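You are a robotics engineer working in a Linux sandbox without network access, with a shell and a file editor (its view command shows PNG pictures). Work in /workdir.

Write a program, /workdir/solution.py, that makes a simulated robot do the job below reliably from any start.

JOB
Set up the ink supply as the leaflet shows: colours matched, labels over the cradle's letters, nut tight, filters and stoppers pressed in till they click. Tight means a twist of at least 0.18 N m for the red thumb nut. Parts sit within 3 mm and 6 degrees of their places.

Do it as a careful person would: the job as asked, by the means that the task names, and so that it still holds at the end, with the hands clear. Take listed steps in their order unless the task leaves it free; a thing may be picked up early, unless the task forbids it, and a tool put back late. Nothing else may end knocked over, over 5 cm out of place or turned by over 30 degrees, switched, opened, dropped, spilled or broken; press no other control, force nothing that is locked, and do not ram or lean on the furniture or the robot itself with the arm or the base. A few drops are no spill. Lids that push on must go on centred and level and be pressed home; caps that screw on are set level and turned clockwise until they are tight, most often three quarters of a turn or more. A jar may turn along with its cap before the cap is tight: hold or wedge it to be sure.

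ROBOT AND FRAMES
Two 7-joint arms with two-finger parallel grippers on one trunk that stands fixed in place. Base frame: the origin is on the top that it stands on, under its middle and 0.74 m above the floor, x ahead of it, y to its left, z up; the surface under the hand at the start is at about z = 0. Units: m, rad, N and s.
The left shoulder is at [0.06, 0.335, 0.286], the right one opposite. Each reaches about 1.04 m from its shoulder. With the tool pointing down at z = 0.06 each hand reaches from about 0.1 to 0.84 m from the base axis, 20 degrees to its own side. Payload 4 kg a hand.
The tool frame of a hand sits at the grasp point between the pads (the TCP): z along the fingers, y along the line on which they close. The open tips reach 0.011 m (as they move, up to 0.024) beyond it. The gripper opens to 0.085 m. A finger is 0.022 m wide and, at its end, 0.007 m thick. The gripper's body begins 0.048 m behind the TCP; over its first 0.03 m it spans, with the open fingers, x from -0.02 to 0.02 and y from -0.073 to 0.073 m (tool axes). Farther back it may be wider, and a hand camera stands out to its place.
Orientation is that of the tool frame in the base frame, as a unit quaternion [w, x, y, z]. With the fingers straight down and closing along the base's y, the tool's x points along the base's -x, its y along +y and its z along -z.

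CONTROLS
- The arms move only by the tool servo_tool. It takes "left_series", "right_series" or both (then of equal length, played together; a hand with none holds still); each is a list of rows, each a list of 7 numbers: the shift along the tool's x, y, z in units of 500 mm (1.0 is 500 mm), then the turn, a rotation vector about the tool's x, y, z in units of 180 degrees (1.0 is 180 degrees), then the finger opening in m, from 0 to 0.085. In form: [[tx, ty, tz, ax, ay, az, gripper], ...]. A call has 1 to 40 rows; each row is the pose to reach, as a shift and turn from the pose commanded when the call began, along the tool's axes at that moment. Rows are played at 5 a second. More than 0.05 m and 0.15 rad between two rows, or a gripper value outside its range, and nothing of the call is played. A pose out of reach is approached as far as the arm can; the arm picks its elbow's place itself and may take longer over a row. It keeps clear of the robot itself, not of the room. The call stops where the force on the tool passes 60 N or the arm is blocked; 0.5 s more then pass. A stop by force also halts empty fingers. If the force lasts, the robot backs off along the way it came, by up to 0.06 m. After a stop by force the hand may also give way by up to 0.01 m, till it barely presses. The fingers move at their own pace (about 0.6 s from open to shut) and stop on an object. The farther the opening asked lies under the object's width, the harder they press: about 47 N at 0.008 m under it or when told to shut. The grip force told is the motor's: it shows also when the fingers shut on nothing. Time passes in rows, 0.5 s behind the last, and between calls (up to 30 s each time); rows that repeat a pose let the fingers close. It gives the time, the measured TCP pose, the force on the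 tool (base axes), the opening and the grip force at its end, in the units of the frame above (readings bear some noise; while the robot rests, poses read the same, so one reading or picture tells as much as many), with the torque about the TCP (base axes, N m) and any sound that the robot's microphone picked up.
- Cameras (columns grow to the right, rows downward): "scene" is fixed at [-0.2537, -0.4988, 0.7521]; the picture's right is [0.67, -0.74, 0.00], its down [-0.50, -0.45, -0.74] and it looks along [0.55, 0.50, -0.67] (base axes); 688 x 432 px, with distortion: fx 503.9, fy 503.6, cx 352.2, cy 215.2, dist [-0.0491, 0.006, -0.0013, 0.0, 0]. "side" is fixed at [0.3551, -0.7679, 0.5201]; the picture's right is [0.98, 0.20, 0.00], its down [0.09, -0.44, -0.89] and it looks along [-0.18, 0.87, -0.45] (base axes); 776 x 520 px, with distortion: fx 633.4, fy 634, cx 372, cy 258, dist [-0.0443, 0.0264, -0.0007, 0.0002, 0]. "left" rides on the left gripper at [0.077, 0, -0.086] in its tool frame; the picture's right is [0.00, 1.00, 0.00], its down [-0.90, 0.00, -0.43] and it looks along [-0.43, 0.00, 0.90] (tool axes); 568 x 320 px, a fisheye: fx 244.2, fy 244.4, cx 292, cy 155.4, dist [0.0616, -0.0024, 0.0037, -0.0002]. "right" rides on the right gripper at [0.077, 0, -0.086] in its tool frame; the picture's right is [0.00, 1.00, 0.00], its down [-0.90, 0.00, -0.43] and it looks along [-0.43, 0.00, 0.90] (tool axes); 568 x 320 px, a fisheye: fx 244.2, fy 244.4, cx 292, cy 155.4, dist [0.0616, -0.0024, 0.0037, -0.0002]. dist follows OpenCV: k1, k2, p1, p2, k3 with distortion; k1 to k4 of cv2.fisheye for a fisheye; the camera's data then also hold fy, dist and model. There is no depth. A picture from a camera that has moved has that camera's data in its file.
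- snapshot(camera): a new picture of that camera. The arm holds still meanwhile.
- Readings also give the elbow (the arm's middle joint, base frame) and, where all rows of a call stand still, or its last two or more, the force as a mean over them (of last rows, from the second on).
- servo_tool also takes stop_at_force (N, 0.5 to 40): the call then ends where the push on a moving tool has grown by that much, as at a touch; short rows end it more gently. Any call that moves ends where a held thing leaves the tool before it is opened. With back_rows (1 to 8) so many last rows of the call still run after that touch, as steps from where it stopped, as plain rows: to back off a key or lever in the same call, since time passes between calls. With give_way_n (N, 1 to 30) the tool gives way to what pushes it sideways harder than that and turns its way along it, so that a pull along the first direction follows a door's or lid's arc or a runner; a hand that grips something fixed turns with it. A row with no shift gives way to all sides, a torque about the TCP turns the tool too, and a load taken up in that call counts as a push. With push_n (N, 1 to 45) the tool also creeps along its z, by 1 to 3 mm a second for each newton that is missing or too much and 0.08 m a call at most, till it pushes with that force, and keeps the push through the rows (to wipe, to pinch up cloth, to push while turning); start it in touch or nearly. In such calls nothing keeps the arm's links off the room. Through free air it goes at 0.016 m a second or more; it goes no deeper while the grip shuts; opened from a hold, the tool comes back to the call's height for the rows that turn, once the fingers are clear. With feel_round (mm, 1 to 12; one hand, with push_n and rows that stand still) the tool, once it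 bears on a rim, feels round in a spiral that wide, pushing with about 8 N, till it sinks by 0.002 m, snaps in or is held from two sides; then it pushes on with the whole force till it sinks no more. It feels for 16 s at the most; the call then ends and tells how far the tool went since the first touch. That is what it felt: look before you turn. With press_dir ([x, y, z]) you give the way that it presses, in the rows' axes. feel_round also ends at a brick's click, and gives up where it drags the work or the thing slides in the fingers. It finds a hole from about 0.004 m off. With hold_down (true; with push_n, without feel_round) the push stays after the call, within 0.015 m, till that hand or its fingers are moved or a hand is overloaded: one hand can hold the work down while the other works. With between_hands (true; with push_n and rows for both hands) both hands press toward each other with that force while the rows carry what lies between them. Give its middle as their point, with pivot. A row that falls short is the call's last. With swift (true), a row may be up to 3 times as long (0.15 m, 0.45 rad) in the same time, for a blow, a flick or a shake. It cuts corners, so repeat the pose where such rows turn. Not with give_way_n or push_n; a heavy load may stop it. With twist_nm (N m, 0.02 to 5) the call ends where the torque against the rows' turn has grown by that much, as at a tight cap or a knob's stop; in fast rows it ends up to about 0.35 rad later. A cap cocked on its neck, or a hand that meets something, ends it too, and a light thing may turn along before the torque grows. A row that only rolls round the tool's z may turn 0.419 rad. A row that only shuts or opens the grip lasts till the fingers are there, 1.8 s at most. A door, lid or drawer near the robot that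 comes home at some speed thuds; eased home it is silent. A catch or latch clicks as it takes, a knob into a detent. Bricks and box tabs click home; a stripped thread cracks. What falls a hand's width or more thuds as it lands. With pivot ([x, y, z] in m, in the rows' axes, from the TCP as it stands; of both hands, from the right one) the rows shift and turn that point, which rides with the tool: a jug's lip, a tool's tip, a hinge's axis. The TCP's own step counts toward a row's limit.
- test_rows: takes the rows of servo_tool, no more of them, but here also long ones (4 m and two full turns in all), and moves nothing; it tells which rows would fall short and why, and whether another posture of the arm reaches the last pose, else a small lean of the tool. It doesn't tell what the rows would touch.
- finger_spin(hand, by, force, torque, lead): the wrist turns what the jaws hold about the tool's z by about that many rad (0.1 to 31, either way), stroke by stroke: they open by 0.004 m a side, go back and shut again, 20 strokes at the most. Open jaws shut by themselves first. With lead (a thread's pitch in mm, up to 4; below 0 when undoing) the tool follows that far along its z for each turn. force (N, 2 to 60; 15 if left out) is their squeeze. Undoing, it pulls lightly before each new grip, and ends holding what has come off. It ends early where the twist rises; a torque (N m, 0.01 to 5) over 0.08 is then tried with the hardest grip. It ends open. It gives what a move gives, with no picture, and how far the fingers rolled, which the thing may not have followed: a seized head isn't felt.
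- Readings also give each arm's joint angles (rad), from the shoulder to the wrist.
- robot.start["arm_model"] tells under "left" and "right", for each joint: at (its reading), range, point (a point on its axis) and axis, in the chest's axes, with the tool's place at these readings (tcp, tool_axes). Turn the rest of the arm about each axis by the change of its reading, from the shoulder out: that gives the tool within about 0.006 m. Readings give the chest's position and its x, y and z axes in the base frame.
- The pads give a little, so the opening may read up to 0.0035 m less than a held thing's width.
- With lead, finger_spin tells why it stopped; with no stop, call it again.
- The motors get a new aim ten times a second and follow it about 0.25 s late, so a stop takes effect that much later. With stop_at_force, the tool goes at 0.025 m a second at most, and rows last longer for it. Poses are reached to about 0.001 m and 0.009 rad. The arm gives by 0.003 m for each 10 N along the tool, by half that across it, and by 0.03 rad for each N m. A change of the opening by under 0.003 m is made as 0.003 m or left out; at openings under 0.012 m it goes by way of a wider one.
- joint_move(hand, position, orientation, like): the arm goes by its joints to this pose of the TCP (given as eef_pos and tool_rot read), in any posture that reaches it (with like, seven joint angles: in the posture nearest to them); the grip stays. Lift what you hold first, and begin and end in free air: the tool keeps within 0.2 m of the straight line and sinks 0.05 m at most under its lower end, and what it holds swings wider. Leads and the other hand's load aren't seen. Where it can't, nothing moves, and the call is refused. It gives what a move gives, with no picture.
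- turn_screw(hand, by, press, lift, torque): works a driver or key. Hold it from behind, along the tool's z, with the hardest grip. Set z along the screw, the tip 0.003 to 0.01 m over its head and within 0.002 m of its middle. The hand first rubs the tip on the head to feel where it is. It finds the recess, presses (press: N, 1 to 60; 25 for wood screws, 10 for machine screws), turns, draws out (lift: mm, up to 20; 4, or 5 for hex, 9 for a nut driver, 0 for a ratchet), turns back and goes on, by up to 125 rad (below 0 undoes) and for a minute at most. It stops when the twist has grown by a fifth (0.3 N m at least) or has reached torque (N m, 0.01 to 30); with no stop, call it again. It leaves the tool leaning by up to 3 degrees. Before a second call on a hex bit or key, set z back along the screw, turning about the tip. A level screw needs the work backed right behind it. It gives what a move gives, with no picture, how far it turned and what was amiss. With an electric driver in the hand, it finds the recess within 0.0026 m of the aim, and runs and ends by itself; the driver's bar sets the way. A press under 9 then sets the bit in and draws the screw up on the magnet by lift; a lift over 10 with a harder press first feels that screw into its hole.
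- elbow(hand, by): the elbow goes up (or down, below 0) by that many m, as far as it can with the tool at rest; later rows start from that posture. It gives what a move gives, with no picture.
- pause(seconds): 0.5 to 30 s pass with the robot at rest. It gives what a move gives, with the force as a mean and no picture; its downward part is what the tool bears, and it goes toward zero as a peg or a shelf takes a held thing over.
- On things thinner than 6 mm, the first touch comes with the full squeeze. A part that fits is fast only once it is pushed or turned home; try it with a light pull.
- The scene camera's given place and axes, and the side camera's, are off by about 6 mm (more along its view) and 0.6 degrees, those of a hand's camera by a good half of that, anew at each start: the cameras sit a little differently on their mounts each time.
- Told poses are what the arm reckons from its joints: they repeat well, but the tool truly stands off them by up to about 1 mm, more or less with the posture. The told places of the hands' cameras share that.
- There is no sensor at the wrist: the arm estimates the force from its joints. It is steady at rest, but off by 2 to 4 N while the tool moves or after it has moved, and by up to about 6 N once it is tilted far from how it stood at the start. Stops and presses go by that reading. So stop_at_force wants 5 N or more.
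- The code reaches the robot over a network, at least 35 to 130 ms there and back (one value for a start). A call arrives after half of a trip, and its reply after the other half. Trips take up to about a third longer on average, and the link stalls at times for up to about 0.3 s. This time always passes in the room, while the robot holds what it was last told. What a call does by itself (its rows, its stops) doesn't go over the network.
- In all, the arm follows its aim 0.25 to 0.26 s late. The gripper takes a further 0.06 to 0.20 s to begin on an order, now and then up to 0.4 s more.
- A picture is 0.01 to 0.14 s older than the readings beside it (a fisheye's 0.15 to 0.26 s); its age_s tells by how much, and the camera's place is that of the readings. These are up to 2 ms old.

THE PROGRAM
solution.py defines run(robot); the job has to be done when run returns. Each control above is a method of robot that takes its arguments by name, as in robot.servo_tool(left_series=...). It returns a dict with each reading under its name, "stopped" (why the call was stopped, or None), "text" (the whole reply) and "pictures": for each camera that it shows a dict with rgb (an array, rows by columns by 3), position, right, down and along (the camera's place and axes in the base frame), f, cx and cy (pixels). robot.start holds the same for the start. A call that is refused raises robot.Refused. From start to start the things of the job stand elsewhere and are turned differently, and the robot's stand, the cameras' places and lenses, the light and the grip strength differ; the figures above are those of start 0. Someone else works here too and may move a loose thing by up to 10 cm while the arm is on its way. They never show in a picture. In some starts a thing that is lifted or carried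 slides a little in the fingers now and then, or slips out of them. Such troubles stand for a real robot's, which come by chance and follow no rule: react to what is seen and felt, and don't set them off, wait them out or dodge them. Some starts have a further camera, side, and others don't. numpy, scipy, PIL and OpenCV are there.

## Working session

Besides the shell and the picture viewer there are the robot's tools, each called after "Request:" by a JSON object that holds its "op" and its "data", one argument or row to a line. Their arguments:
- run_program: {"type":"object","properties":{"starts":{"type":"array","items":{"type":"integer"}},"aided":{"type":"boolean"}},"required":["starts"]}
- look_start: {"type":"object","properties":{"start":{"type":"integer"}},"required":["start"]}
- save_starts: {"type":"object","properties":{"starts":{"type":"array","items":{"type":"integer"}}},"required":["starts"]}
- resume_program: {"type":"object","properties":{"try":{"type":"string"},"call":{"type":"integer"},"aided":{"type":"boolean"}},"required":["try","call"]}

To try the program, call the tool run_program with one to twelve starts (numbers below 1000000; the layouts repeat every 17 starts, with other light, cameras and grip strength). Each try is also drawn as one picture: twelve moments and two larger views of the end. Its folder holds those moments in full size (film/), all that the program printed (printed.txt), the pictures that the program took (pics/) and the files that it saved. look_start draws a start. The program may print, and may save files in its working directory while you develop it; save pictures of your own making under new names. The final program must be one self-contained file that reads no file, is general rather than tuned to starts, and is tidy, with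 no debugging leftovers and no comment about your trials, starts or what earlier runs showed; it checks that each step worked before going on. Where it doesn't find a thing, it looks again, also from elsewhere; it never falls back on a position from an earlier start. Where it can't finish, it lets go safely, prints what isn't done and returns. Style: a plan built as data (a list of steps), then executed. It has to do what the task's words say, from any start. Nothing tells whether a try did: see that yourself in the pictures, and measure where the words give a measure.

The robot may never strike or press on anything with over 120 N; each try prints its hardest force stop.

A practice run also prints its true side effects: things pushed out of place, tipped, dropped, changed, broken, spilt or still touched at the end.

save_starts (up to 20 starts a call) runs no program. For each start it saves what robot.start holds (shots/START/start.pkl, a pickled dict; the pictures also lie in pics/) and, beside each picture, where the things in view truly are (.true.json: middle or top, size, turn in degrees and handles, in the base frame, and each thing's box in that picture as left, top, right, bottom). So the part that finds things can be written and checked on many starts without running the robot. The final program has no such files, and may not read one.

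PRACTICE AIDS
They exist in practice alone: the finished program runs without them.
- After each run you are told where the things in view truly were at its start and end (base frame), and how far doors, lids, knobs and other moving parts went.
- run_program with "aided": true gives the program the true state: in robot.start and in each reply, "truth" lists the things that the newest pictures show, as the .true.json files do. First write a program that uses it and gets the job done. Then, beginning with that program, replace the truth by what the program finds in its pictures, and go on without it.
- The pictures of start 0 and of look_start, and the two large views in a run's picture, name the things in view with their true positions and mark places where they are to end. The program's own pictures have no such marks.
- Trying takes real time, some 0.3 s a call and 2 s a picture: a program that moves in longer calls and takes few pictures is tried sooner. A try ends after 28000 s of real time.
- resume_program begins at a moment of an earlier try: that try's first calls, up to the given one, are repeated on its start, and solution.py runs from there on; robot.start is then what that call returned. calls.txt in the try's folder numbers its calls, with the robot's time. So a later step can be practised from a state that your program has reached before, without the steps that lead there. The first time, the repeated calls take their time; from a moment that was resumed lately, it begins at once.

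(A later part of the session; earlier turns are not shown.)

```bash
cd /workdir; cat src/i_fitter.py
```

```text
# ---------------------------------------------------------------- handling the parts

HOVER = 0.04        # the hand takes its last look from this far over a grip
SQUEEZE = 0.008     # the fingers are sent this far under a part's width
TOUCH = 7           # newtons that count as a touch
HARDEST = 48        # newtons beyond which a plug is not pressed further
TIGHT = 0.35        # the twist, in N m, to which the nut is driven
PATIENCE = 12       # how often the work on one part may go wrong


class Fitter:
    """Does the steps of the leaflet.  Each of them checks its own work and may be tried again."""

    def __init__(self, robot):
        self.bench = Bench()
        self.pilot = Pilot(robot, self.bench)
        self.finder = Finder(self.pilot, self.bench)
        self.setbacks = Counter()

    def carry_out(self, step):
        """Fit the step's parts, putting off those that give trouble, and look them over; whether all went well."""
        parts = [part for part in self.bench.parts if part.kind in step.kinds]
        while True:
            todo = [self.pilot.carrier.load] if self.pilot.carrier else [part for part in parts if not part.fitted]
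            part = min(todo, key=self.setbacks.__getitem__, default=None)
            if self.setbacks[part] > PATIENCE:
                return False
            try:
                self.finder.survey()
                if part:
                    step.action(self, part)
                    part.pose, part.fitted = self.bench.place_of(part), True
                elif missed := self.finder.inspect(parts):
                    self.setbacks.update(missed)
                else:
                    return True
            except MISHAPS as trouble:
                print(f"{step.text}: {trouble}")
                self.setbacks[part] += 1
                self.recover()

    def recover(self):
        """Take stock of what the working hand holds, and lift it clear of whatever it was at."""
        arm = self.pilot.active or self.pilot.arms[0]
        with suppress(Trouble):
            arm.grip(arm.opening, rest=3)
            if arm.load and arm.width - arm.opening < 2.5 * MM:
                arm.load = None
            elif arm.load and not arm.holds:
                arm.grasp = replace(arm.grasp, width=arm.width, final=False)
            arm.glide(raised(arm.pose, arm.body(arm.opening)), stride=0.01)

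    def stand_down(self):
        """Put down what is still held, and take both hands away from the work."""
        for _ in range(2):
            with suppress(*MISHAPS):
                if arm := self.pilot.carrier:
                    self.put_down(Planner(self.pilot, self.bench, arm.load).plan(afresh=True))
        with suppress(Trouble):
            if arm := self.pilot.carrier:
                arm.shift(-Z * arm.pose.p[2], stride=0.008, stop_at_force=TOUCH)
                self.let_go(arm)
        for arm in self.pilot.arms:
            with suppress(Trouble):
                self.pilot.park(arm)

    # ------------------------------------------------------------ the three ways of fitting a part

    def set_down(self, part):
        """A tank into its slot, the bar over the post, or a plug loosely into its port."""
        self.set_in(part)
        if self.pilot.carrier:
            self.let_go(self.pilot.carrier)

    def screw_on(self, nut):
        """The nut onto the post, and round till it is tight on the bar."""
        short, arm = self.set_in(nut), self.pilot.carrier
        if arm and angle(arm.pose.R[:, 2], -Z) > 12 * DEG:      # only an upright hand can turn it
            self.let_go(arm)
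        if not self.pilot.carrier:
            self.take(nut, Planner(self.pilot, self.bench, nut).in_place(standing_grips(NUT)[:1]))
        arm = self.pilot.carrier
        home = arm.pose.p - short * Z
        try:
            for _ in range(6):
                reply = arm.spin(31, TIGHT)
                short -= reply["fingers rolled"] / (2 * np.pi) * PITCH
                tight = "torque" in (reply["stopped"] or "")
                if tight or arm.width < NUT.radius or short < -4 * MM:
                    break
                arm.glide(Pose(arm.pose.R, home + max(short, 0) * Z), rest=2)
            cocked = tight and short > 3.5 * MM
            if cocked:
                arm.spin(-4, 2 * TIGHT)
        finally:
            self.let_go(arm)
        if cocked or not tight:
            raise Trouble("the nut did not run down tight on the bar")

    def plug_in(self, plug):
        """A filter or a stopper into its port, and pressed till it clicks."""
        clicks = self.pilot.link.clicks
        self.set_down(plug)
        if self.pilot.link.clicks == clicks and not self.prod(plug):
            raise Trouble(f"the {plug.name} did not click")

    # ------------------------------------------------------------ fetching

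    def set_in(self, part):
        """Bring the part into its seat, unless it is there, and keep hold of it; how far short of home it then is."""
        doubtful = self.setbacks[part] % 3 == 2
        for _ in range(5):
            if not self.pilot.carrier:
                self.finder.locate(part)
            seated = not self.pilot.carrier and self.bench.sits(part, part.kind.proud)
            if seated and not doubtful:
                return part.pose.p[2] - self.bench.place_of(part).p[2]
            move = Planner(self.pilot, self.bench, part).plan(doubtful and bool(seated or self.pilot.carrier))
            if not self.pilot.carrier:
                self.take(part, move)
                self.lift(move.arm, seated)
            if move.final:
                return self.insert(move)
            self.put_down(move)
            doubtful = False
        raise Trouble(f"the {part.name} cannot be taken in a way that lets it be fitted")

    def take(self, part, move):
        """Shut the fingers on the part, after a last look that it is still there."""
        arm, grip = move.arm, move.grip
        tool = move.start @ grip.tool
        self.pilot.travel(arm, tool.shifted(HOVER * Z), grip.opening, tool)
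        fit = self.finder.confirm(part, [arm.look()], move.start)
        with self.pilot.noting_snag(arm, tool):
            if 0 < fit.support < 0.5 * SEEN:
                raise Trouble(f"the {part.name} is no longer where it was")
            tool = tool.shifted(fit.pose.p - move.start.p)
            arm.glide(tool.shifted(0.022 * Z))
            arm.glide(tool, stride=0.003, stop_at_force=TOUCH)
            if arm.pose.gap(tool)[0] > 3 * MM:
                raise Trouble(f"the fingers met something on their way to the {part.name}")
            arm.grip(grip.width - grip.give - SQUEEZE, rest=3)
            arm.load, arm.hold = part, grip.tool.inv().shifted(arm.pose.inv()(tool.p) * [1, 0, 1])
            arm.grasp = replace(grip, tool=arm.hold.inv())
            if not arm.holds:
                self.let_go(arm)
                raise Trouble(f"the fingers did not close rightly on the {part.name}")
        part.pose = None

    def lift(self, arm, gently):
        """Raise the load off what it rests on; out of its own seat only `gently`, since it may be fast there."""
        start = arm.pose
        stopped = arm.shift(HOVER * Z, stride=0.004, stop_at_force=8 if gently else 25)["stopped"]
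        self.check_hold(arm)
        if stopped:
            arm.glide(start, stride=0.003, stop_at_force=TOUCH)
            part = self.let_go(arm)
            part.fitted = bool(gently)
            raise Trouble(f"the {part.name} holds fast")

    @staticmethod
    def check_hold(arm):
        if not arm.holds:
            raise Trouble(f"the {arm.load.name} is not in the fingers")

    @staticmethod
    def let_go(arm):
        """Open the fingers and draw them up off the load, which stays where it is."""
        part, arm.load.pose, arm.load = arm.load, arm.load_pose, None
        arm.grip(arm.grasp.opening, rest=2)
        arm.shift(HOVER * Z, stride=0.01)
        return part

    def put_down(self, move):
        arm = move.arm
        tool = move.goal @ arm.hold.inv()
        self.pilot.travel(arm, tool.shifted(HOVER * Z), None, tool)
        self.check_hold(arm)
        arm.glide(tool.shifted(-1 * MM * Z), stride=0.003, stop_at_force=TOUCH)
        self.check_hold(arm)
        self.let_go(arm)

    # ------------------------------------------------------------ aiming, lowering and pressing

    def insert(self, move):
        """Lower the load into its seat, feeling for the way in if it lands on the rim; how far short it stays."""
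        arm, part = move.arm, move.arm.load
        seat = self.bench.base_of(part).inv() @ move.goal
        goal = self.offer(move, seat)
        with self.pilot.noting_snag(arm, goal @ arm.hold.inv()):
            if self.lower(arm, goal) > part.kind.proud:
                arm.glide(arm.pose, rest=4, push_n=9, feel_round=3, press_dir=(-arm.pose.R[2]).tolist())
                self.lower(arm, goal)
                goal = self.sight(arm, seat)
            short = arm.load_pose.p[2] - goal.p[2]
            if short > part.kind.proud or self.miss(arm, goal) > 3.5 * MM:
                raise Trouble(f"the {part.name} caught on its way in")
        return short

    def offer(self, move, seat):
        """Hold the load just over its seat; returns where it has to go as the hand's camera sees it."""
        arm, part, tool = move.arm, move.arm.load, move.goal @ move.arm.hold.inv()
        gap = max(POST_TOP * MM + BOARD_TOP - (move.goal.p[2] + part.kind.foot + part.kind.depth), 0) + 0.012
        self.pilot.travel(arm, tool.shifted(Z * (part.kind.depth + gap)), None, tool)
        part.offered = True
        goal = self.sight(arm, seat)
        if self.miss(arm, goal) > 2 * MM:
            self.hover(arm, goal, gap)
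        for _ in range(3):
            self.hover(arm, goal, 4 * MM)
            goal = self.sight(arm, seat)
            if self.miss(arm, goal) < 1.5 * MM:
                break
        for gap in (3, 2, 1.5, 2, 1.5):
            self.hover(arm, goal, gap * MM)
            if gap < 3 and self.miss(arm, goal) < 0.4 * MM:
                break
        return goal

    def sight(self, arm, seat):
        """Where the load has to go, by one picture that shows both it and its seat."""
        self.check_hold(arm)
        view = arm.look()
        self.finder.in_hand(arm, view)
        goal = self.finder.base_in(view, arm) @ seat
        if arm.load.kind.round:
            goal = Pose(swing(arm.load_pose.R[:, 2], goal.R[:, 2]) @ arm.load_pose.R, goal.p)
        return goal

    @staticmethod
    def miss(arm, goal):
        """How far the load's foot is from the line down to its goal."""
        foot = arm.load.kind.foot * Z
        return np.linalg.norm((arm.load_pose(foot) - goal(foot))[:2])

    @staticmethod
    def hover(arm, goal, gap):
        """Bring the load over its goal, with its foot `gap` short of the first touch."""
        over = goal.shifted(Z * (arm.load.kind.depth + gap))
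        descent = {"stride": 0.005, "stop_at_force": TOUCH} if arm.load_pose.p[2] > over.p[2] + 0.005 else {}
        if stopped := arm.glide(over @ arm.hold.inv(), rest=3, **descent)["stopped"]:
            raise Trouble(f"the {arm.load.name} did not get over its seat ({stopped})")

    def lower(self, arm, goal):
        """Lower the load till it touches; how far short of the goal it then is."""
        short = arm.load_pose.p[2] - goal.p[2]
        reply = arm.shift(-Z * (short + 9 * MM), stride=0.001 if short < 0.02 else 0.002, stop_at_force=TOUCH)
        self.check_hold(arm)
        short = arm.load_pose.p[2] - goal.p[2]
        if not reply["stopped"] or short < -4 * MM:
            raise Trouble(f"the {arm.load.name} met no seat")
        return short

    def prod(self, plug):
        """Press on a plug that stands in its port with the tips of the shut fingers; whether it clicked."""
        top, clicks = shape_body(plug.kind.shape).points[:, 2].max(), self.pilot.link.clicks
        grips = [grip for lean in (0, 0.09, 0.18)
                 for grip in grips_at((top + 5 * MM) * Z, turn(Y * lean) @ -Z, Y, 0.0, 12 * lean, False, 0.0)]
        move = Planner(self.pilot, self.bench, plug).in_place(grips)
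        arm, tool = move.arm, move.start @ move.grip.tool
        self.pilot.travel(arm, tool.shifted(0.015 * Z), 0.0, tool)
        home = self.bench.place_of(plug).p[2] + top - tip_reach(0) * tool.R[2, 2]
        arm.shift(Z * (home - 9 * MM - arm.pose.p[2]), stride=0.001, stop_at_force=TOUCH)
        if -3.5 * MM < arm.pose.p[2] - home < plug.kind.proud:
            self.press(arm, clicks)
        arm.shift(HOVER * Z, stride=0.01)
        return arm.link.clicks > clicks

    @staticmethod
    def press(arm, clicks):
        """Push harder and harder till there is one more click, giving way sideways; at the hardest, rock a little."""
        aim, bias, rocks = arm.pose.p, arm.force * [1, 1, 0], spins(3) * 3
        while arm.link.clicks == clicks and rocks and np.linalg.norm(aim - arm.pose.p) < 0.05:
            step = -Z if arm.force[2] < HARDEST else rocks.pop()(X)
            step = 2.5 * MM * step + 0.25 * MM * (arm.force - bias) * [1, 1, 0]
            if arm.shift(step, rest=2)["stopped"]:
                return
            aim = aim + step
        arm.shift(arm.pose.p - aim, stride=0.004)


# ---------------------------------------------------------------- the plan

@dataclass
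class Step:
    text: str
    kinds: tuple            # the parts that have to be in their places after it
    action: Callable        # fits one of them


PLAN = [
    Step("stand the tanks in their slots, labels over the letters", (TANK,), Fitter.set_down),
    Step("lay the clamp bar over the post", (BAR,), Fitter.set_down),
    Step("tighten the thumb nut", (NUT,), Fitter.screw_on),
    Step("press the air filters into the narrow ports", (FILTER,), Fitter.plug_in),
    Step("press each stopper into the wide port of its colour", (FILTER, STOPPER), Fitter.plug_in),
]


def run(robot):
    fitter = Fitter(robot)
    undone = list(itertools.dropwhile(fitter.carry_out, PLAN))
    fitter.stand_down()
    for step in undone:
        print(f"Not done: {step.text}.")
    missing = [part.name for part in fitter.bench.parts if not part.fitted]
    print(f"Not in place: {', '.join(missing)}." if missing else "All parts of the ink supply are fitted.")
```

```bash
cd /workdir; cat src/c_vision.py
```

```text
# ---------------------------------------------------------------- seeing

class Lens:
    """What is learnt about one hand camera: how it sits on its mount, and its colour cast."""

    def __init__(self):
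        self.error = np.zeros(6)
        self.gains = None

    @property
    def correction(self):
        return Pose(turn(self.error[3:]), self.error[:3])


class View:
    """One picture of a hand camera."""

    def __init__(self, picture, lens, opening):
        self.lens, self.likenesses = lens, {}
        axes = np.array([picture["right"], picture["down"], picture["along"]]).T
        self.told = Pose(Rotation.from_matrix(axes).as_matrix(), picture["position"])
        self.tool = self.told @ CAMERA_MOUNT.inv()
        self.focal = np.array([picture["f"], picture["fy"]])
        self.centre = np.array([picture["cx"], picture["cy"]])
        self.bend = np.r_[np.asarray(picture["dist"])[3::-1], 1]
        pads, links = finger_solids(opening)
        self.fingers = (pads.grown(0.8 * MM) + (links + PALM).grown(2.5 * MM)).placed(self.tool)
        self.smooth = cv2.GaussianBlur(np.asarray(picture["rgb"], np.float32), (0, 0), 0.7)
        rough = np.linalg.norm(self.smooth[:, 1:] - self.smooth[:, :-1], axis=2)
        self.grain = float(np.median(rough[:, 100:-100]))
        lit = cv2.blur(self.smooth.max(2), (5, 5)) > 12
        rows, columns = np.indices(lit.shape)
        radius = np.hypot(columns - self.centre[0], rows - self.centre[1])
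        self.inside = radius < np.percentile(radius[lit], 99.9) - 8

    @property
    def camera(self):
        return self.told @ self.lens.correction

    def project(self, points):
        c = self.camera.inv()(points)
        r = np.hypot(c[..., 0], c[..., 1]) + 1e-12
        theta = np.minimum(np.arctan2(r, c[..., 2]), 1.6)
        scale = theta * np.polyval(self.bend, theta ** 2) / r
        return c[..., :2] * scale[..., None] * self.focal + self.centre

    def slopes(self, points, normals):
        """Pixels that each point moves along its normal for a metre along each base axis."""
        uv = self.project(points)
        return np.stack([((self.project(points + 1e-5 * a) - uv) * normals).sum(-1) / 1e-5 for a in (X, Y, Z)], -1)

    def pixel_size(self, point):
        return np.linalg.norm(point - self.camera.p) / self.focal[0]

    def sample(self, image, uv):
        uv = np.asarray(uv, np.float32).reshape(-1, np.shape(uv)[-2], 2)
        return cv2.remap(image.astype(np.float32, copy=False), uv[..., 0], uv[..., 1], cv2.INTER_LINEAR)

    def sees(self, points, screens=None):
        uv = self.project(points)
        size = np.array(self.inside.shape[::-1])
        pixel = np.clip(uv, 0, size - 1).astype(int)
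        framed = ((uv > 4) & (uv < size - 5)).all(-1) & self.inside[pixel[:, 1], pixel[:, 0]]
        solids = self.fingers if screens is None else self.fingers + screens
        return framed & ~solids.hide(self.camera.p, points)

    def shadow(self, solids):
        """The pixels that the solids cover."""
        mask, camera = np.zeros(self.inside.shape, np.uint8), self.camera
        for points in solids.skins(0.02, faces=False):
            rays = unit((points - camera.p) @ camera.R)
            rays = rays[rays[:, 2] > 0.05]
            if len(rays) > 2:
                corners = rays[cv2.convexHull(np.float32(rays[:, :2] / rays[:, 2:]), returnPoints=False)[:, 0]]
                outline = np.linspace(corners, np.roll(corners, -1, 0), 8, axis=1).reshape(-1, 3)
                cv2.fillPoly(mask, [np.round(self.project(camera(outline))).astype(np.int32)], 1)
        return mask > 0

    @cached_property
    def clear(self):
        return self.inside & ~self.shadow(self.fingers)

    @property
    def balanced(self):
        """Colours with the cast taken out, judged by the grey things that fill most of a wide view."""
        if self.lens.gains is None:
            pixels = self.smooth[self.clear]
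            pixels = pixels[pixels.mean(1) > np.median(pixels.mean(1))]
            cast = np.median(pixels / pixels.mean(1, keepdims=True), axis=0)
            self.lens.gains = (1 / cast).astype(np.float32)
        return self.smooth * self.lens.gains

    def likeness(self, colour, size=0.0):
        """For each pixel, from 0 to 1, how much it looks like a thing of this colour and at most this size."""
        key = colour if colour in HUES else (colour, size)
        if key not in self.likenesses:
            self.likenesses[key] = np.round(255.0 * self._likeness(colour, size)).astype(np.uint8)
        return self.likenesses[key] / np.float32(255)

    def _likeness(self, colour, size):
        balanced = self.balanced
        hue, vivid, bright = cv2.split(cv2.cvtColor(balanced, cv2.COLOR_RGB2HSV))
        if colour in HUES:
            middle, spread, low, high = HUES[colour]
            return (np.abs((hue - middle + 180) % 360 - 180) < spread) & (vivid > low) & (vivid <= high) & (bright > 28)
        kernel = np.ones((int(size * self.focal[0] / max(self.told.p[2] - 0.02, 0.08)) | 1,) * 2, np.uint8)
        lighter = cv2.morphologyEx(np.log(balanced[..., 2] + 8), cv2.MORPH_TOPHAT, kernel)
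        white = np.clip((lighter - 0.15) / 0.3, 0, 1) * np.clip((0.32 - vivid) / 0.12, 0, 1)
        if colour == "white":
            return white
        if colour == "cream":       # a little warmer than the greys, far less so than the board
            red, green, blue = cv2.split(np.log(cv2.GaussianBlur(balanced, (0, 0), 0.6) + 2))
            warmth, tint = red - blue, 2 * green - red - blue
            pale = np.clip((0.26 - warmth) / 0.08, 0, 1) * np.clip((0.14 - np.abs(tint - 0.02)) / 0.05, 0, 1)
            warm = np.clip((warmth - 0.025) / 0.025, 0, 1) * (bright > 45)
            return np.maximum(cv2.morphologyEx(warm * pale, cv2.MORPH_OPEN, np.ones((3, 3))), warm * white)
        darker = cv2.morphologyEx(np.log(bright + 8), cv2.MORPH_BLACKHAT, kernel)
        black = np.clip((darker - 0.2 - 0.7 * vivid) / 0.3, 0, 1) * np.clip((0.47 - vivid) / 0.12, 0, 1)
        return np.maximum(black, 0.3 * white)       # black shines

    def plan_view(self, image, z, xs, ys, veil=False):
        """The image laid flat on the level z, rows along x and columns along y; and where that is valid."""
        uv = self.project(np.stack(np.meshgrid(xs, ys, [z], indexing="ij"), -1)[:, :, 0])
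        return self.sample(image, uv), self.sample(self.clear & ~np.asarray(veil), uv) > 0.99


# hue and its spread in degrees, least and most saturation
HUES = {"cyan": (197, 16, 0.42, 1), "magenta": (332, 20, 0.33, 1), "yellow": (52, 10, 0.55, 1),
        "red": (2, 12, 0.48, 1), "brown": (27, 16, 0.2, 0.62)}


def find_edges(view, shape, pose, screens, reach):
    """For each visible edge point of the shape, the nearest colour step across it in the picture."""
    eye = pose.inv()(view.camera.p)
    points, tangents = shape.edges(eye)
    own = shape.core.hide(eye, points + unit(eye - points) * 0.3 * MM)
    keep = ~own & view.sees(pose(points), screens)
    points, tangents = pose(points[keep]), tangents[keep] @ pose.R.T
    if not len(points):
        return points, np.zeros((0, 2)), np.zeros(0), np.zeros(0)
    uv = view.project(points)
    along = unit(view.project(points + 1e-4 * tangents) - uv)
    normals = along[:, ::-1] * [-1, 1]
    steps = np.arange(-reach - 1, reach + 1.01, 0.5)
    line = uv[:, None] + steps[:, None] * normals[:, None]
    profile = sum(view.sample(view.smooth, line + k * along[:, None]) for k in (-0.9, 0, 0.9)) / 3
    rise, steps = np.linalg.norm(profile[:, 2:] - profile[:, :-2], axis=2), steps[1:-1]
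    left, here, right = rise[:, :-2], rise[:, 1:-1], rise[:, 2:]
    merit = np.sqrt(here) * np.exp(-(steps[1:-1] / reach) ** 2) * ((here >= left) & (here >= right))
    best = np.arange(len(uv)), merit.argmax(1)
    bend = np.minimum(left[best] - 2 * here[best] + right[best], -1e-6)
    offsets = steps[1:-1][best[1]] + np.clip(0.25 * (left[best] - right[best]) / bend, -0.5, 0.5)
    strength = np.clip((here[best] - 1.5 * view.grain - 0.5) / (8 + 2 * view.grain), 0, 1) * (merit[best] > 0)
    return points, normals, offsets, strength


@dataclass
class Fit:
    pose: Pose
    support: float      # share of the visible edges that the pictures bear out
    count: int          # how many edge points were visible


def strongest(fits):
    return max(fits, key=lambda fit: fit.support)


def freedom(shift, tilt, axes=np.eye(3)):
    """How firmly a fit is tied to its first guess: leeway in mm and degrees along the given axes."""
    leeway = np.r_[np.broadcast_to(shift, 3) * MM, np.broadcast_to(tilt, 3) * DEG]
    frame = np.kron(np.eye(2), axes)
    return frame @ np.diag(leeway ** -2.0) @ frame.T


def robust_step(rows, offsets, strength, scale, stiffness, drift):
    """Least squares with outliers played down, and a spring back to the first guess."""
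    step = np.zeros(rows.shape[1])
    for width in (2 * scale, scale, scale, scale):
        weight = strength / (1 + ((offsets - rows @ step) / width) ** 2) ** 2 / 0.6 ** 2
        weighted = rows.T * weight
        step = np.linalg.solve(weighted @ rows + stiffness, weighted @ offsets - stiffness @ drift)
    return step


def refine(shape, guess, views, stiffness, screens=None, reaches=(5, 3.5, 2.5, 2, 2), start=None):
    """Move the shape until its edges lie on those in the pictures, which may show it a little large or small."""
    pose, stiffness = start or guess, block_diag(stiffness, (0.06 * MM) ** -2)
    for reach in reaches:
        rows, offsets, strengths = [], [], []
        for view in views:
            points, normals, offset, strength = find_edges(view, shape, pose, screens, reach)
            slope = view.slopes(points, normals)
            rows.append(np.c_[slope, np.cross(points - pose.p, slope), (unit(points - pose.p) * slope).sum(1)])
            offsets.append(offset)
            strengths.append(strength)
        rows, offsets, strengths = map(np.concatenate, (rows, offsets, strengths))
        drift = np.r_[pose.p - guess.p, rotvec(pose.R @ guess.R.T), 0]
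        step = robust_step(rows, offsets, strengths, 0.35 * reach, stiffness, drift)
        pose = pose.shifted(step[:3]).turned(step[3:6])
    borne_out = np.sqrt(strengths) * np.exp(-((offsets - rows @ step) / 0.8) ** 2)
    return Fit(pose, float(borne_out.sum() / (len(offsets) + 5)), len(offsets))


def refine_round(spread, rings, shape, guess, *how):
    """The fit from the guess; while it is weak, a clearly better one from rings of starts round it takes its place."""
    fit = refine(shape, guess, *how)
    for ring in range(1, rings + 1):
        if fit.support < 0.62 and fit.count > 60:
            others = [refine(shape, guess.shifted(ring * spread * spin(X)), *how) for spin in spins(6 * ring)]
            best = strongest(others)
            fit = best if best.support > 1.15 * fit.support else fit
    return fit


def calibrate(lens, views, things):
    """Find how the camera sits on its mount from views of things that stand still on the table.

    `things` lists (shape, pose, screens); the improved poses are returned.  The unknowns are the
    mount's error, each thing's shift and turn, and the arm's own small error in each view."""
    stiffness = block_diag(freedom(3, 0.4), *[freedom((30, 30, 0.3), (0.03, 0.03, 5))] * len(things),
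                           *[freedom(0.5, 0.07)] * len(views))
    state = np.r_[lens.error, np.zeros(len(stiffness) - 6)].reshape(-1, 6)
    rounds = [(3, 2, 12), (2, 2, 12), (2, 2, 5), (1, 2, 3), (0, 5, 2), (0, 3, 1), (0, 2, 0.7), (0, 2, 0.7)]
    for rings, reach, scale in rounds:
        rows, offsets, strengths = [], [], []
        for (k, (shape, pose, screens)), (v, view) in itertools.product(enumerate(things, 1), enumerate(views, 1)):
            lens.error = state[0] + state[-v]
            seen = pose = pose.shifted(state[k, :3]).turned(state[k, 3:])
            if rings:       # at first the views disagree widely, so each has to find the thing by itself
                seen = refine_round(6 * MM, rings, shape, pose, [view], freedom(8, (0.5, 0.5, 3)), screens,
                                    (8, 6, 4, 3, 2)).pose
            points, normals, offset, strength = find_edges(view, shape, seen, screens, reach)
            slope = view.slopes(points, normals)
            offset = offset + (slope * (points - (pose @ seen.inv())(points))).sum(1)
            row = np.zeros((len(points), *state.shape))
            row[:, 0] = row[:, -v] = -np.c_[slope @ view.told.R, np.cross(points - view.camera.p, slope) @ view.told.R]
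            row[:, k] = np.c_[slope, np.cross(points - pose.p, slope)]
            rows.append(row.reshape(len(points), state.size))
            offsets.append(offset)
            strengths.append(strength)
        step = robust_step(*map(np.concatenate, (rows, offsets, strengths)), scale, stiffness, state.ravel())
        state = state + step.reshape(-1, 6)
    lens.error = state[0]
    return [pose.shifted(s[:3]).turned(s[3:]) for (_, pose, _), s in zip(things, state[1:])]


def in_front(view, screens, point):
    """The pixels that are hidden by what stands nearer to the camera than the point."""
    eye = view.camera.p
    return view.shadow(screens.near(eye, np.linalg.norm(point - eye)).grown(1.5 * MM)) | ~view.clear


def silhouettes(shape, attitudes, point, slack, floors, evidence):
    """Poses near the point and on one of the floors, best first, whose silhouettes cover the most evidence.

    `evidence` pairs each view with an image that is above zero on the thing and below zero beside it."""
    skins = [skin[ConvexHull(skin).vertices] for skin in shape.solids.skins(1, faces=False)]
    points, cuts = np.concatenate(skins), np.cumsum([len(skin) for skin in skins])[:-1]
    radius = np.linalg.norm(points, axis=1).max()
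    step, turned = min(radius / 10, 0.003), points @ attitudes.transpose(0, 2, 1)
    across = np.arange(-slack, slack, step)
    shifts = np.stack(np.meshgrid(across, across, floors), -1).reshape(-1, 3)
    origins = np.c_[np.tile(point[:2], (len(turned), 1)), -turned[..., 2].min(1)]
    scores = np.zeros((len(turned), len(shifts)), np.float32)
    for view, image in evidence:
        size, centre = view.pixel_size(point), view.project(point)
        zoom = min(1.0, 22 * size / radius)
        half, leeway = int(1.3 * radius / size * zoom) + 1, int((1.5 * slack + 0.5 * radius) / size * zoom) + 1
        window = np.c_[zoom * np.eye(2), half + leeway - zoom * centre]
        patch = cv2.warpAffine(cv2.GaussianBlur(image, (0, 0), 0.4 / zoom), window, (2 * (half + leeway) + 1,) * 2)
        moved = view.project(shifts + point - shifts.mean(0)) - centre
        for score, corners, origin in zip(scores, turned, origins + shifts.mean(0)):
            middle, stencil = view.project(origin), np.zeros((2 * half + 1,) * 2, np.uint8)
            outline = np.round(16 * ((view.project(corners + origin) - middle) * zoom + half)).astype(np.int32)
            for piece in np.split(outline, cuts):
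                cv2.fillConvexPoly(stencil, cv2.convexHull(piece), 1, shift=4)
            match = cv2.matchTemplate(patch, stencil.astype(np.float32), cv2.TM_CCORR) * (size / zoom) ** 2
            score += view.sample(match, ((moved + middle - centre) * zoom + leeway).reshape(len(across), -1, 2)).ravel()
    return [Pose(attitudes[k], origins[k] + shifts[scores[k].argmax()]) for k in np.argsort(-scores.max(1))]


def coverage(shape, pose, evidence):
    """How well the silhouette parts the thing's colour from its surroundings: 1 at best, 0 by chance."""
    inner, outer = [], []
    for view, image in evidence:
        covered, ringed = (view.shadow(shape.solids.grown(by).placed(pose)) for by in (-0.3 * MM, 3.5 * MM))
        inner.append(image[covered & (image != 0)])
        outer.append(image[ringed & ~covered & (image != 0)])
    inner, outer = np.concatenate(inner), np.concatenate(outer)
    return float(inner.mean() - outer.mean()) if len(inner) > 10 and len(outer) > 10 else 0.0


def find_board(views):
    """The kit board: a brown oblong of known size with no brown round it."""
    cell = 0.005
    xs, ys = np.arange(-0.1, 0.9, cell), np.arange(-1.1, 1.1, cell)
    flat = [view.plan_view(view.likeness("brown"), BOARD_TOP, xs, ys) for view in views]
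    seen = sum(valid.astype(np.float32) for _, valid in flat)
    brown = (sum(image * valid for image, valid in flat) / np.maximum(seen, 1) - 0.35) * (seen > 0)
    inner, outer = (cv2.boxFilter(brown.astype(np.float32), -1, (int(0.62 / cell) + k, int(0.28 / cell) + k),
                                  normalize=False) for k in (0, 16))
    merit = 3 * inner - 2 * outer
    i, j = np.unravel_index(merit.argmax(), merit.shape)
    guesses = [upright((xs[i] + dx, ys[j] + dy, 0)) for dx, dy in itertools.product((0, 0.01, -0.01), repeat=2)]
    stiffness = freedom((20, 20, 0.1), (0.02, 0.02, 1))
    fit = strongest(refine(BOARD, guess, views, stiffness, TRUNK, (8, 6, 4, 3, 2, 2)) for guess in guesses)
    return fit if inner[i, j] > 0.15 * 0.62 * 0.28 / cell ** 2 and fit.support > 0.2 else None


def cradle_guesses(views, board):
    """Poses at which the empty cradle's top, light with four dark slots, matches the views."""
    cell = 0.002
    xs, ys = board.p[0] + np.arange(-0.32, 0.32, cell), board.p[1] + np.arange(-0.45, 0.45, cell)
    flat = [view.plan_view(np.log(view.balanced.min(2) + 10), BOARD_TOP + CRADLE_TOP * MM, xs, ys) for view in views]
    grid = np.stack(np.meshgrid(*[np.arange(-54, 55) * cell / MM] * 2, indexing="ij"), -1)
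    found = []
    for yaw in np.arange(0, 180, 4) * DEG:
        x, y = np.abs(np.moveaxis(grid @ turn(Z * yaw)[:2, :2], -1, 0))
        slots = (y < 24.7) & (np.minimum(np.abs(x - SLOT_X["yellow"]), np.abs(x - SLOT_X["black"])) < 15.7)
        top = (x < 98.5) & (y < 31.15) & ~slots
        rim = (x < 104) & (y < 36) & ~top & ~slots
        pattern = (top / top.sum() - 0.7 * slots / slots.sum() - 0.3 * rim / rim.sum()).astype(np.float32)
        merit = np.max([cv2.filter2D(image, -1, pattern)
                        - 5 * cv2.filter2D((~valid).astype(np.float32), -1, np.abs(pattern))
                        for image, valid in flat], 0)
        i, j = np.unravel_index(merit.argmax(), merit.shape)
        found.append((merit[i, j], upright((xs[i], ys[j], BOARD_TOP), yaw)))
    return [pose for _, pose in sorted(found, key=lambda item: -item[0])[:5]]


def letter_votes(cradle, views):
    """How much of the cradle's cyan, magenta and yellow squares shows where this pose has them."""
    votes = 0.0
    for view, colour in itertools.product(views, ("cyan", "magenta", "yellow")):
        square = [(SLOT_X[colour] + x, -31.3, z) for x in (-11, -6, 0, 6, 11) for z in (19, 24, 30, 36, 40)]
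        points = cradle(np.array(square) * MM)
        facing = -unit(view.camera.p - points[12]) @ cradle.R[:, 1] > 0.15
        votes += facing * (view.sample(view.likeness(colour), view.project(points))[0] * view.sees(points)).mean()
    return votes


def label_votes(tank, views, screens):
    """Above zero where the pictures show the label on the side where this pose has it, or none on the other."""
    votes = 0.0
    for view, side in itertools.product(views, (-1, 1)):
        label, plain = (tank(np.array([(x, 24.1 * side, z) for x in (-9.5, 9.5) for z in zs]) * MM)
                        for zs in ((0, 8, 16, 24, 32), (-7, -8, -11, -14)))
        facing = side * unit(view.camera.p - label[2]) @ tank.R[:, 1]
        seen = [view.sample(view.balanced, view.project(p))[0].min(1)[view.sees(p, screens)] for p in (label, plain)]
        if facing > 0.1 and min(map(len, seen)) >= 3:
            paler = np.log((np.median(seen[0]) + 8) / (np.median(seen[1]) + 8))
            votes -= side * min(3 * facing, 1) * np.clip((paler - 0.4) / 0.3, -1, 1)
    return votes


BOARD, CRADLE = board_shape(), cradle_shape()
```

```bash
cd /workdir; cat dev/lg2.sh; ls runs | tail -20; cat dev/build.py; cat dev/trace.py dev/full.py dev/expbase.py dev/dbg.py
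```

```text
#!/bin/bash
# lg2.sh RUN from to [width]
grep -v -E "^\[[0-9 ]+\]  +(snap|joint_? [lr]  p .*\] *$)|DUMPED" /workdir/runs/$1/log.txt | awk -F'[][ ]' -v a=$2 -v b=$3 '$2>=a && $2<=b' | sed -E "s/\{'stopped': 'stopped in row ([0-9]+) \((left|right) hand\): /{row \1 /; s/'stop_at_force'/saf/; s/; the [^}]*\}/}/; s/'press_dir': \[[^]]*\]//; s/ +/ /g" | grep -v -E "${5:-servo [lr] p .* F \[[^]]*\] w [0-9.]+ *$}" | cut -c1-${4:-200}
030_start80
030_start81
030_start82
030_start84
031_start100
031_start85
031_start86
031_start87
031_start88
031_start91
031_start92
031_start93
031_start94
032_start85
032_start86
032_start87
032_start88
032_start92
032_start93
fake
import sys,glob
src=''.join(open(f).read() for f in sorted(glob.glob('/workdir/src/*.py')))
for t in sys.argv[1:]: src+='\n\n'+open(f'/workdir/dev/{t}.py').read()
open('/workdir/solution.py','w').write(src); compile(src,'solution.py','exec'); print(len(src.splitlines()),'lines')
# ---- development tracing
import pickle, time, sys, traceback, builtins
np.set_printoptions(precision=2, suppress=True, linewidth=200)
_log = open('log.txt', 'w'); _T = {'n': 0, 'pics': [], 'truth': {}, 'clock': 0, 't0': time.time()}
def log(*a):
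    _log.write('[%d %.0f] ' % (_T['n'], _T['clock']) + ' '.join(str(x) for x in a) + '\n'); _log.flush()
def fmt(P): return '%s z%s' % (P.p * 1000, P.R[:, 2]) + ' yaw %.1f' % (P.yaw / DEG)
def dfmt(P): return '%s mm %s deg' % (P.p * 1000, rotvec(P.R) / DEG)
class Spy:
    def __init__(s, robot): s.r = robot; s.start = robot.start; s.Refused = robot.Refused; s.last = robot.start
    def __getattr__(s, name):
        def f(**k):
            try: r = getattr(s.r, name)(**k)
            except s.r.Refused as e:
                log('  REFUSED', name, e, {a: np.array(b) for a, b in k.items() if a in ('position','orientation','like')}); _T['refused']=k; raise
            _T['n'] += 1
            if name == 'snapshot':
                c = k['camera']; p = dict(r['pictures'][c]); p.update(cam=c, n=_T['n'], truth=r.get('truth'), opening=s.last.get(c + '_gripper_width'),
                    tool=(s.last.get(c + '_eef_pos'), s.last.get(c + '_tool_rot')))
                _T['pics'].append(p); log('  snap', c, '#%d' % (len(_T['pics']) - 1))
            elif name != 'test_rows':
                h = k.get('hand') or ('left' if 'left_series' in k else 'right'); s.last = r; _T['clock'] = r['clock']
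                o = {a: b for a, b in k.items() if a not in ('left_series', 'right_series', 'position', 'orientation', 'like', 'hand')}
                extra = {a: (b[:90].replace('the force on the tool changed by as much as was asked','FORCE') if a == 'stopped' else b) for a, b in r.items() if not a.startswith(('left', 'right', 'chest', 'clock', 'text', 'pictures', 'truth', 'stopped ')) and b is not None}
                tail = [l for l in r['text'].split('\n') if l.strip() and not l.startswith(('left', 'right', 'chest', 'clock', 'stopped', 'heard'))]
                log('  ', name[:5], h[0], o or '', 'p', np.array(r[h + '_eef_pos']) * 1000, 'F', np.array(r[h + '_ft_force']).round(0), 'w %.1f' % (r[h + '_gripper_width'] * 1000),
                    ('q %s' % np.array(r[h + '_joint angles'])) if name == 'joint_move' or _T.get('q') else '', extra or '', tail or '')
            return r
        return f
def save_log():
    pickle.dump(_T['pics'], open('log.pkl', 'wb')); log('real time %.0f' % (time.time() - _T['t0']))
def _after_action(r,x,s,part): log('FITTED',part.name,terr(part,s.bench.place_of(part))); _T['dump']=part
for _st in PLAN:
    def _mk(f):
        def g(s,part):
            f(s,part); log('FITTED',part.name); part.pose,part.fitted=s.bench.place_of(part),True; dump(s,'p%d'%s.bench.parts.index(part))
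        return g
    _st.action=_mk(_st.action)
wrap(Fitter,'recover',lambda r,x,s:dump(s,'r%d'%_T['n']))
wrap(Fitter,'press',lambda r,x,arm,c:log('press:',arm.link.clicks-c))
wrap(Finder,'survey',lambda r,x,s:x or dump(_T['F'],'survey'),lambda s:s.surveyed)
wrap(Finder,'inspect',lambda r,x,s,p:(log('inspect: missed',[q.name for q in r]),_T.update(insp=0)),lambda s,p:_T.update(insp=1))
wrap(Finder,'fit_cradle',lambda r,x,s,g,v:_T.get('insp') and log('fit_cradle %.2f'%r.support,(r.pose.p-g.p)*1000))
wrap(Finder,'label_votes',lambda r,x,s,t,p,v:_T.get('insp') and log('label %.1f'%r))
_init=Fitter.__init__
def _init2(s,robot): _init(s,robot); _T['F']=s
Fitter.__init__=_init2
def print(*a): log('TROUBLE' if ': the' in a[0] or ': no' in a[0] or 'refused' in a[0] else 'SAYS',a[0].split(': ',1)[-1] if not a[0].startswith('Not') else a[0]); builtins.print(*a)
_refine=refine
def refine(shape,*a,**k):
    f=_refine(shape,*a,**k); _T['fits']=_T.get('fits',[])[-3:]+[f]; return f
class Cut(Exception): pass
def _cut(r,x,s,w,v=None):
    _T['searches']=_T.get('searches',0)+(_T['dt']>0)
    _T['lost']=_T.get('lost',0)+any(p.pose is None for p in w)
    if _T['lost']>=2 or _T['searches']>9 or _T['clock']>3600: raise Cut('too many searches')
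wrap(Finder,'search',_cut)
def _cut2(r,x,s):
    if _T['clock']>4500 or sum(s.setbacks.values())>16: raise Cut('too long')
wrap(Fitter,'recover',_cut2)
def _run(robot): _real_run(robot)
def dump(F,name):
    b,pil=F.bench,F.pilot; d=lambda P:None if P is None else (P.R,P.p)
    pickle.dump(dict(n=_T['n'],board=d(b.board),cradle=d(b.cradle),parts=[(d(p.pose),p.fitted) for p in b.parts],
        arms=[(a.lens.error,a.lens.gains,a.opening,b.parts.index(a.load) if a.load else None,d(a.hold),a.grasp and (d(a.grasp.tool),a.grasp.width,a.grasp.cost,a.grasp.final,a.grasp.margin,a.grasp.give)) for a in pil.arms],
        crew=[pil.arms.index(a) for a in pil.crew],active=pil.arms.index(pil.active),start=_T['start']),open('s_%s.pkl'%name,'wb')); log('DUMPED',name,'call',_T['n'])
def restore(robot,path):
    s=pickle.load(open(path,'rb')); u=lambda x:None if x is None else Pose(*x); _T['start']=s['start']
    robot.start={**s['start'],**robot.start}; robot.last=robot.start
    F=Fitter(robot); b,pil=F.bench,F.pilot; b.board,b.cradle=u(s['board']),u(s['cradle'])
    for p,(P,f) in zip(b.parts,s['parts']): p.pose,p.fitted=u(P),f
    for a,(e,g,o,l,h,G) in zip(pil.arms,s['arms']):
        a.lens.error,a.lens.gains,a.opening,a.load,a.hold=e,g,o,None if l is None else b.parts[l],u(h); a.grasp=G and Grip(u(G[0]),*G[1:])
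    pil.active=pil.arms[s['active']]; pil.crew=[pil.arms[k] for k in s['crew']]; _T['n']=s['n']; F.finder.surveyed=True
    return F
def truths(name):
    T=_T['pics'][-1]['truth'] if _T['pics'] else None
    if not T: return []
    T=T if isinstance(T,list) else T['things']
    return [t for t in T if name in t['name']]
def tname(part):
    return {TANK:part.colour+' ink',BAR:'clamp bar',NUT:'nut',FILTER:'filter',STOPPER:part.colour+' stopper'}[part.kind]
def terr(part,pose):
    T=truths(tname(part))
    if not T or pose is None: return ''
    pts=shape_body(part.kind.shape).points; m=pose((pts.max(0)+pts.min(0))/2)
    t=min(T,key=lambda t:np.linalg.norm(t['centre']-m)); return 'ERR %s tilt %s/%.0f'%(((m-t['centre'])*1000).round(1),t['tilt'],angle(pose.R[:,2],Z)/DEG)
def wrap(cls,name,after,before=None):
    f=getattr(cls,name); static=isinstance(cls.__dict__[name],staticmethod)
    def g(*a,**k):
        x=before(*a,**k) if before else None
        t=time.time(); r=f(*a,**k); _T['dt']=time.time()-t
        after(r,x,*a,**k); return r
    setattr(cls,name,staticmethod(g) if static else g)
wrap(Finder,'tune_lens',lambda r,x,s,arm,e:log('lens',arm.hand,len(r),arm.lens.error[:3]*1000,arm.lens.error[3:]/DEG,'cradle',fmt(s.bench.cradle)))
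wrap(Finder,'read_letters',lambda r,x,s,v:log('letters: cradle',fmt(s.bench.cradle),[(t['centre'],t['yaw']) for t in truths('cradle')]))
wrap(Finder,'search',lambda r,x,s,w,v=None:log('search %.0fs:'%_T['dt'],[(p.name[:9],None if p.pose is None else (p.pose.p*1000).round().astype(int).tolist()) for p in s.bench.parts if not p.fitted]))
wrap(Finder,'locate',lambda r,x,s,p:log('located',p.name,fmt(p.pose),terr(p,p.pose)))
wrap(Finder,'confirm',lambda r,x,s,p,v,g:(len(v)==1 or _T.get('insp')) and log('confirm',p.name,'%.2f n %d'%(r.support,r.count),'moved',(r.pose.p-g.p)*1000,rotvec(r.pose.R@g.R.T)/DEG,terr(p,r.pose)))
wrap(Finder,'in_hand',lambda r,x,s,arm,v:log('in_hand %.2f n %d'%(r.support,r.count),'moved',(arm.hold.p-x.p)*1000,rotvec(arm.hold.R@x.R.T)/DEG,terr(arm.load,r.pose)),lambda s,arm,v:arm.hold)
wrap(Finder,'base_in',lambda r,x,s,v,arm:log('base_in',['%.2f/%d'%(f.support,f.count) for f in _T['fits'][-1-(arm.load.base is not None):]],'moved',(r.p-x.p)*1000,rotvec(r.R@x.R.T)/DEG,'load rel',dfmt((r@arm.load.seat).inv()@arm.load_pose)),lambda s,v,arm:s.bench.base_of(arm.load))
wrap(Planner,"plan",lambda r,x,s,*a,**k:log("plan %.0fs"%_T["dt"],s.part.name,r.arm.hand,"cost %.1f final %d lean %.0f"%(r.cost,r.final,angle(r.grip.tool.R[:,2],-Z)/DEG),"w %.1f+%.0f"%(r.grip.width*1000,r.grip.margin*1000),"goal",fmt(r.goal)))
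wrap(Fitter,'lower',lambda r,x,*a:log('lower: short %.1f'%(r*1000)))
_real_run=run
def run(robot):
    _T['start']={k:v for k,v in robot.start.items() if k!='pictures'}
    try: _run(Spy(robot))
    except Exception: log(traceback.format_exc())
    save_log()
_route0=Pilot._route
def _route1(self,arm,target,onward,hand,obstacles):
    try: return _route0(self,arm,target,onward,hand,obstacles)
    except Trouble:
        log('ROUTE from',fmt(arm.pose),arm.joints,'to',fmt(target),'gaps',obstacles.gap(hand.placed(arm.pose)),obstacles.gap(hand.placed(target)),self.bench.obstacles(arm.load).gap(hand.placed(target)))
        q,s=arm.chain.postures(onward); log(len(q),q[np.argsort(s)[:3]],np.sort(s)[:3])
        for k in np.argsort(s)[:2]:
            J=arm.chain.place(q[k])[0]; log('forearm',obstacles.solids.distance(np.linspace(J[3],J[5],5)),arm.chain.follow(q[k],onward,raised(target,hand)))
        raise
Pilot._route=_route1
```

```bash
cd /workdir; bash dev/lg2.sh 032_start87 305 345 220 xxxx
```

```text
[305 934] servo r {saf: 7} p [ 397.8 -318.5 137. ] F [ 0. -2. 1.] w 15.6 {row 5 FORCE} 
[305 934] lower: short -0.6
[306 934] in_hand 0.47 n 75 moved [ 0.54 -0.1 -0.45] [-0.11 -0.42 0.1 ] ERR [ 0.6 1.4 -0.7] tilt 177/1
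[306 934] base_in ['0.62/267', '0.70/83'] moved [-0.28 0.22 0.45] [-0.12 0.08 0.46] load rel [ 1.26 1.71 -0.58] mm [ -0.58 0.47 104.61] deg
[307 936] servo r p [ 397.8 -318.5 137. ] F [ 0. -2. 1.] w 27.6 
[308 937] servo r p [ 397.9 -318.4 177.4] F [-1. -1. -3.] w 27.6 
[309 940] servo r p [ 380.1 -322.6 176.9] F [1. 1. 0.] w 0.0 
[310 945] servo r {saf: 7} p [ 379.9 -322.1 158.3] F [ 1. -1. 1.] w 0.0 {row 23 FORCE; the'} 
[311 946] servo r p [ 379.9 -322.1 158.1] F [ 0. -1. 7.] w 0.0 
[312 948] servo r p [ 380. -322.1 158. ] F [-1. -1. 12.] w 0.0 
[313 949] servo r p [ 380. -322. 158.] F [-1. -2. 16.] w 0.0 
[314 950] servo r p [ 380.1 -322.1 157.9] F [-2. -1. 23.] w 0.0 
[315 951] servo r p [ 380.1 -322. 157.8] F [-2. -1. 28.] w 0.0 
[316 953] servo r p [ 380.1 -322.1 157.8] F [-2. -1. 34.] w 0.0 
[317 954] servo r p [ 380.2 -322. 157.8] F [-2. -2. 38.] w 0.0 
[318 955] servo r p [ 380.2 -321.9 157.7] F [-2. -3. 42.] w 0.0 
[319 956] servo r p [ 380.2 -321.9 157.7] F [-1. -2. 49.] w 0.0 
[320 958] servo r p [ 380.1 -322.2 157.7] F [ 1. 3. 48.] w 0.0 
[321 959] servo r p [ 379.9 -322. 157.7] F [ 3. -2. 47.] w 0.0 
[322 960] servo r p [ 380. -322. 157.7] F [ 1. -2. 52.] w 0.0 
[323 961] servo r p [ 380.2 -322. 157.7] F [-3. -2. 54.] w 0.0 
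[324 962] servo r p [ 380.1 -322.2 157.7] F [ 0. 2. 52.] w 0.0 
[325 964] servo r p [ 379.9 -322. 157.7] F [ 4. -2. 51.] w 0.0 
[326 965] servo r p [ 380.2 -322. 157.6] F [-2. -2. 55.] w 0.0 
[327 966] servo r p [ 380. -322.1 157.7] F [ 0. 2. 55.] w 0.0 
[328 968] servo r p [ 379.9 -321.9 157.7] F [ 2. -3. 52.] w 0.0 
[329 969] servo r p [ 380.1 -322. 157.6] F [-0. -2. 55.] w 0.0 
[330 971] servo r p [ 380.6 -321.9 158.3] F [-0. -0. 4.] w 0.0 
[330 971] press: 0
[331 972] servo r p [ 381. -322.1 197.1] F [ 1. 0. -2.] w 0.0 
[331 972] TROUBLE the filter of the black tank did not click
[332 974] servo r p [ 380.9 -322.1 196.7] F [ 0. 0. -2.] w 0.0 
[333 975] servo r p [ 380.9 -322.1 196.7] F [ 1. 0. -2.] w 0.0 
[335 980] servo r p [ 200.3 -719.4 299.9] F [ 2. 1. -2.] w 0.0 
[338 990] servo l p [ 230. -234.2 64.2] F [-1. 2. -2.] w 85.1 
[340 991] servo l p [ 216.7 -300.7 80.8] F [0. 2. 0.] w 85.1 
[341 991] located filter of the cyan tank [ 293.98 -301.49 17.27] z[-0.97 0.23 -0. ] yaw 75.5 ERR [0.4 0.4 0.3] tilt 91/90
[341 991] plan 7s filter of the cyan tank left cost 6.2 final 0 lean 75 w 16.0+12 goal [385.27 -69.47 17. ] z[-1. 0. 0.] yaw 0.0
[342 1001] servo l p [ 291.7 -301.2 79.8] F [ 0. 1. -1.] w 27.6 
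[343 1001] confirm filter of the cyan tank 0.64 n 136 moved [-0.16 0.14 -0. ] [-0.04 -0.15 -0.58] ERR [0.2 0.5 0.3] tilt 91/90
[344 1002] servo l p [ 291.4 -301.6 61.2] F [-0. 2. -3.] w 27.6 
[345 1004] servo l {saf: 7} p [ 291.4 -300.5 38.3] F [0. 0. 0.] w 27.6 
```

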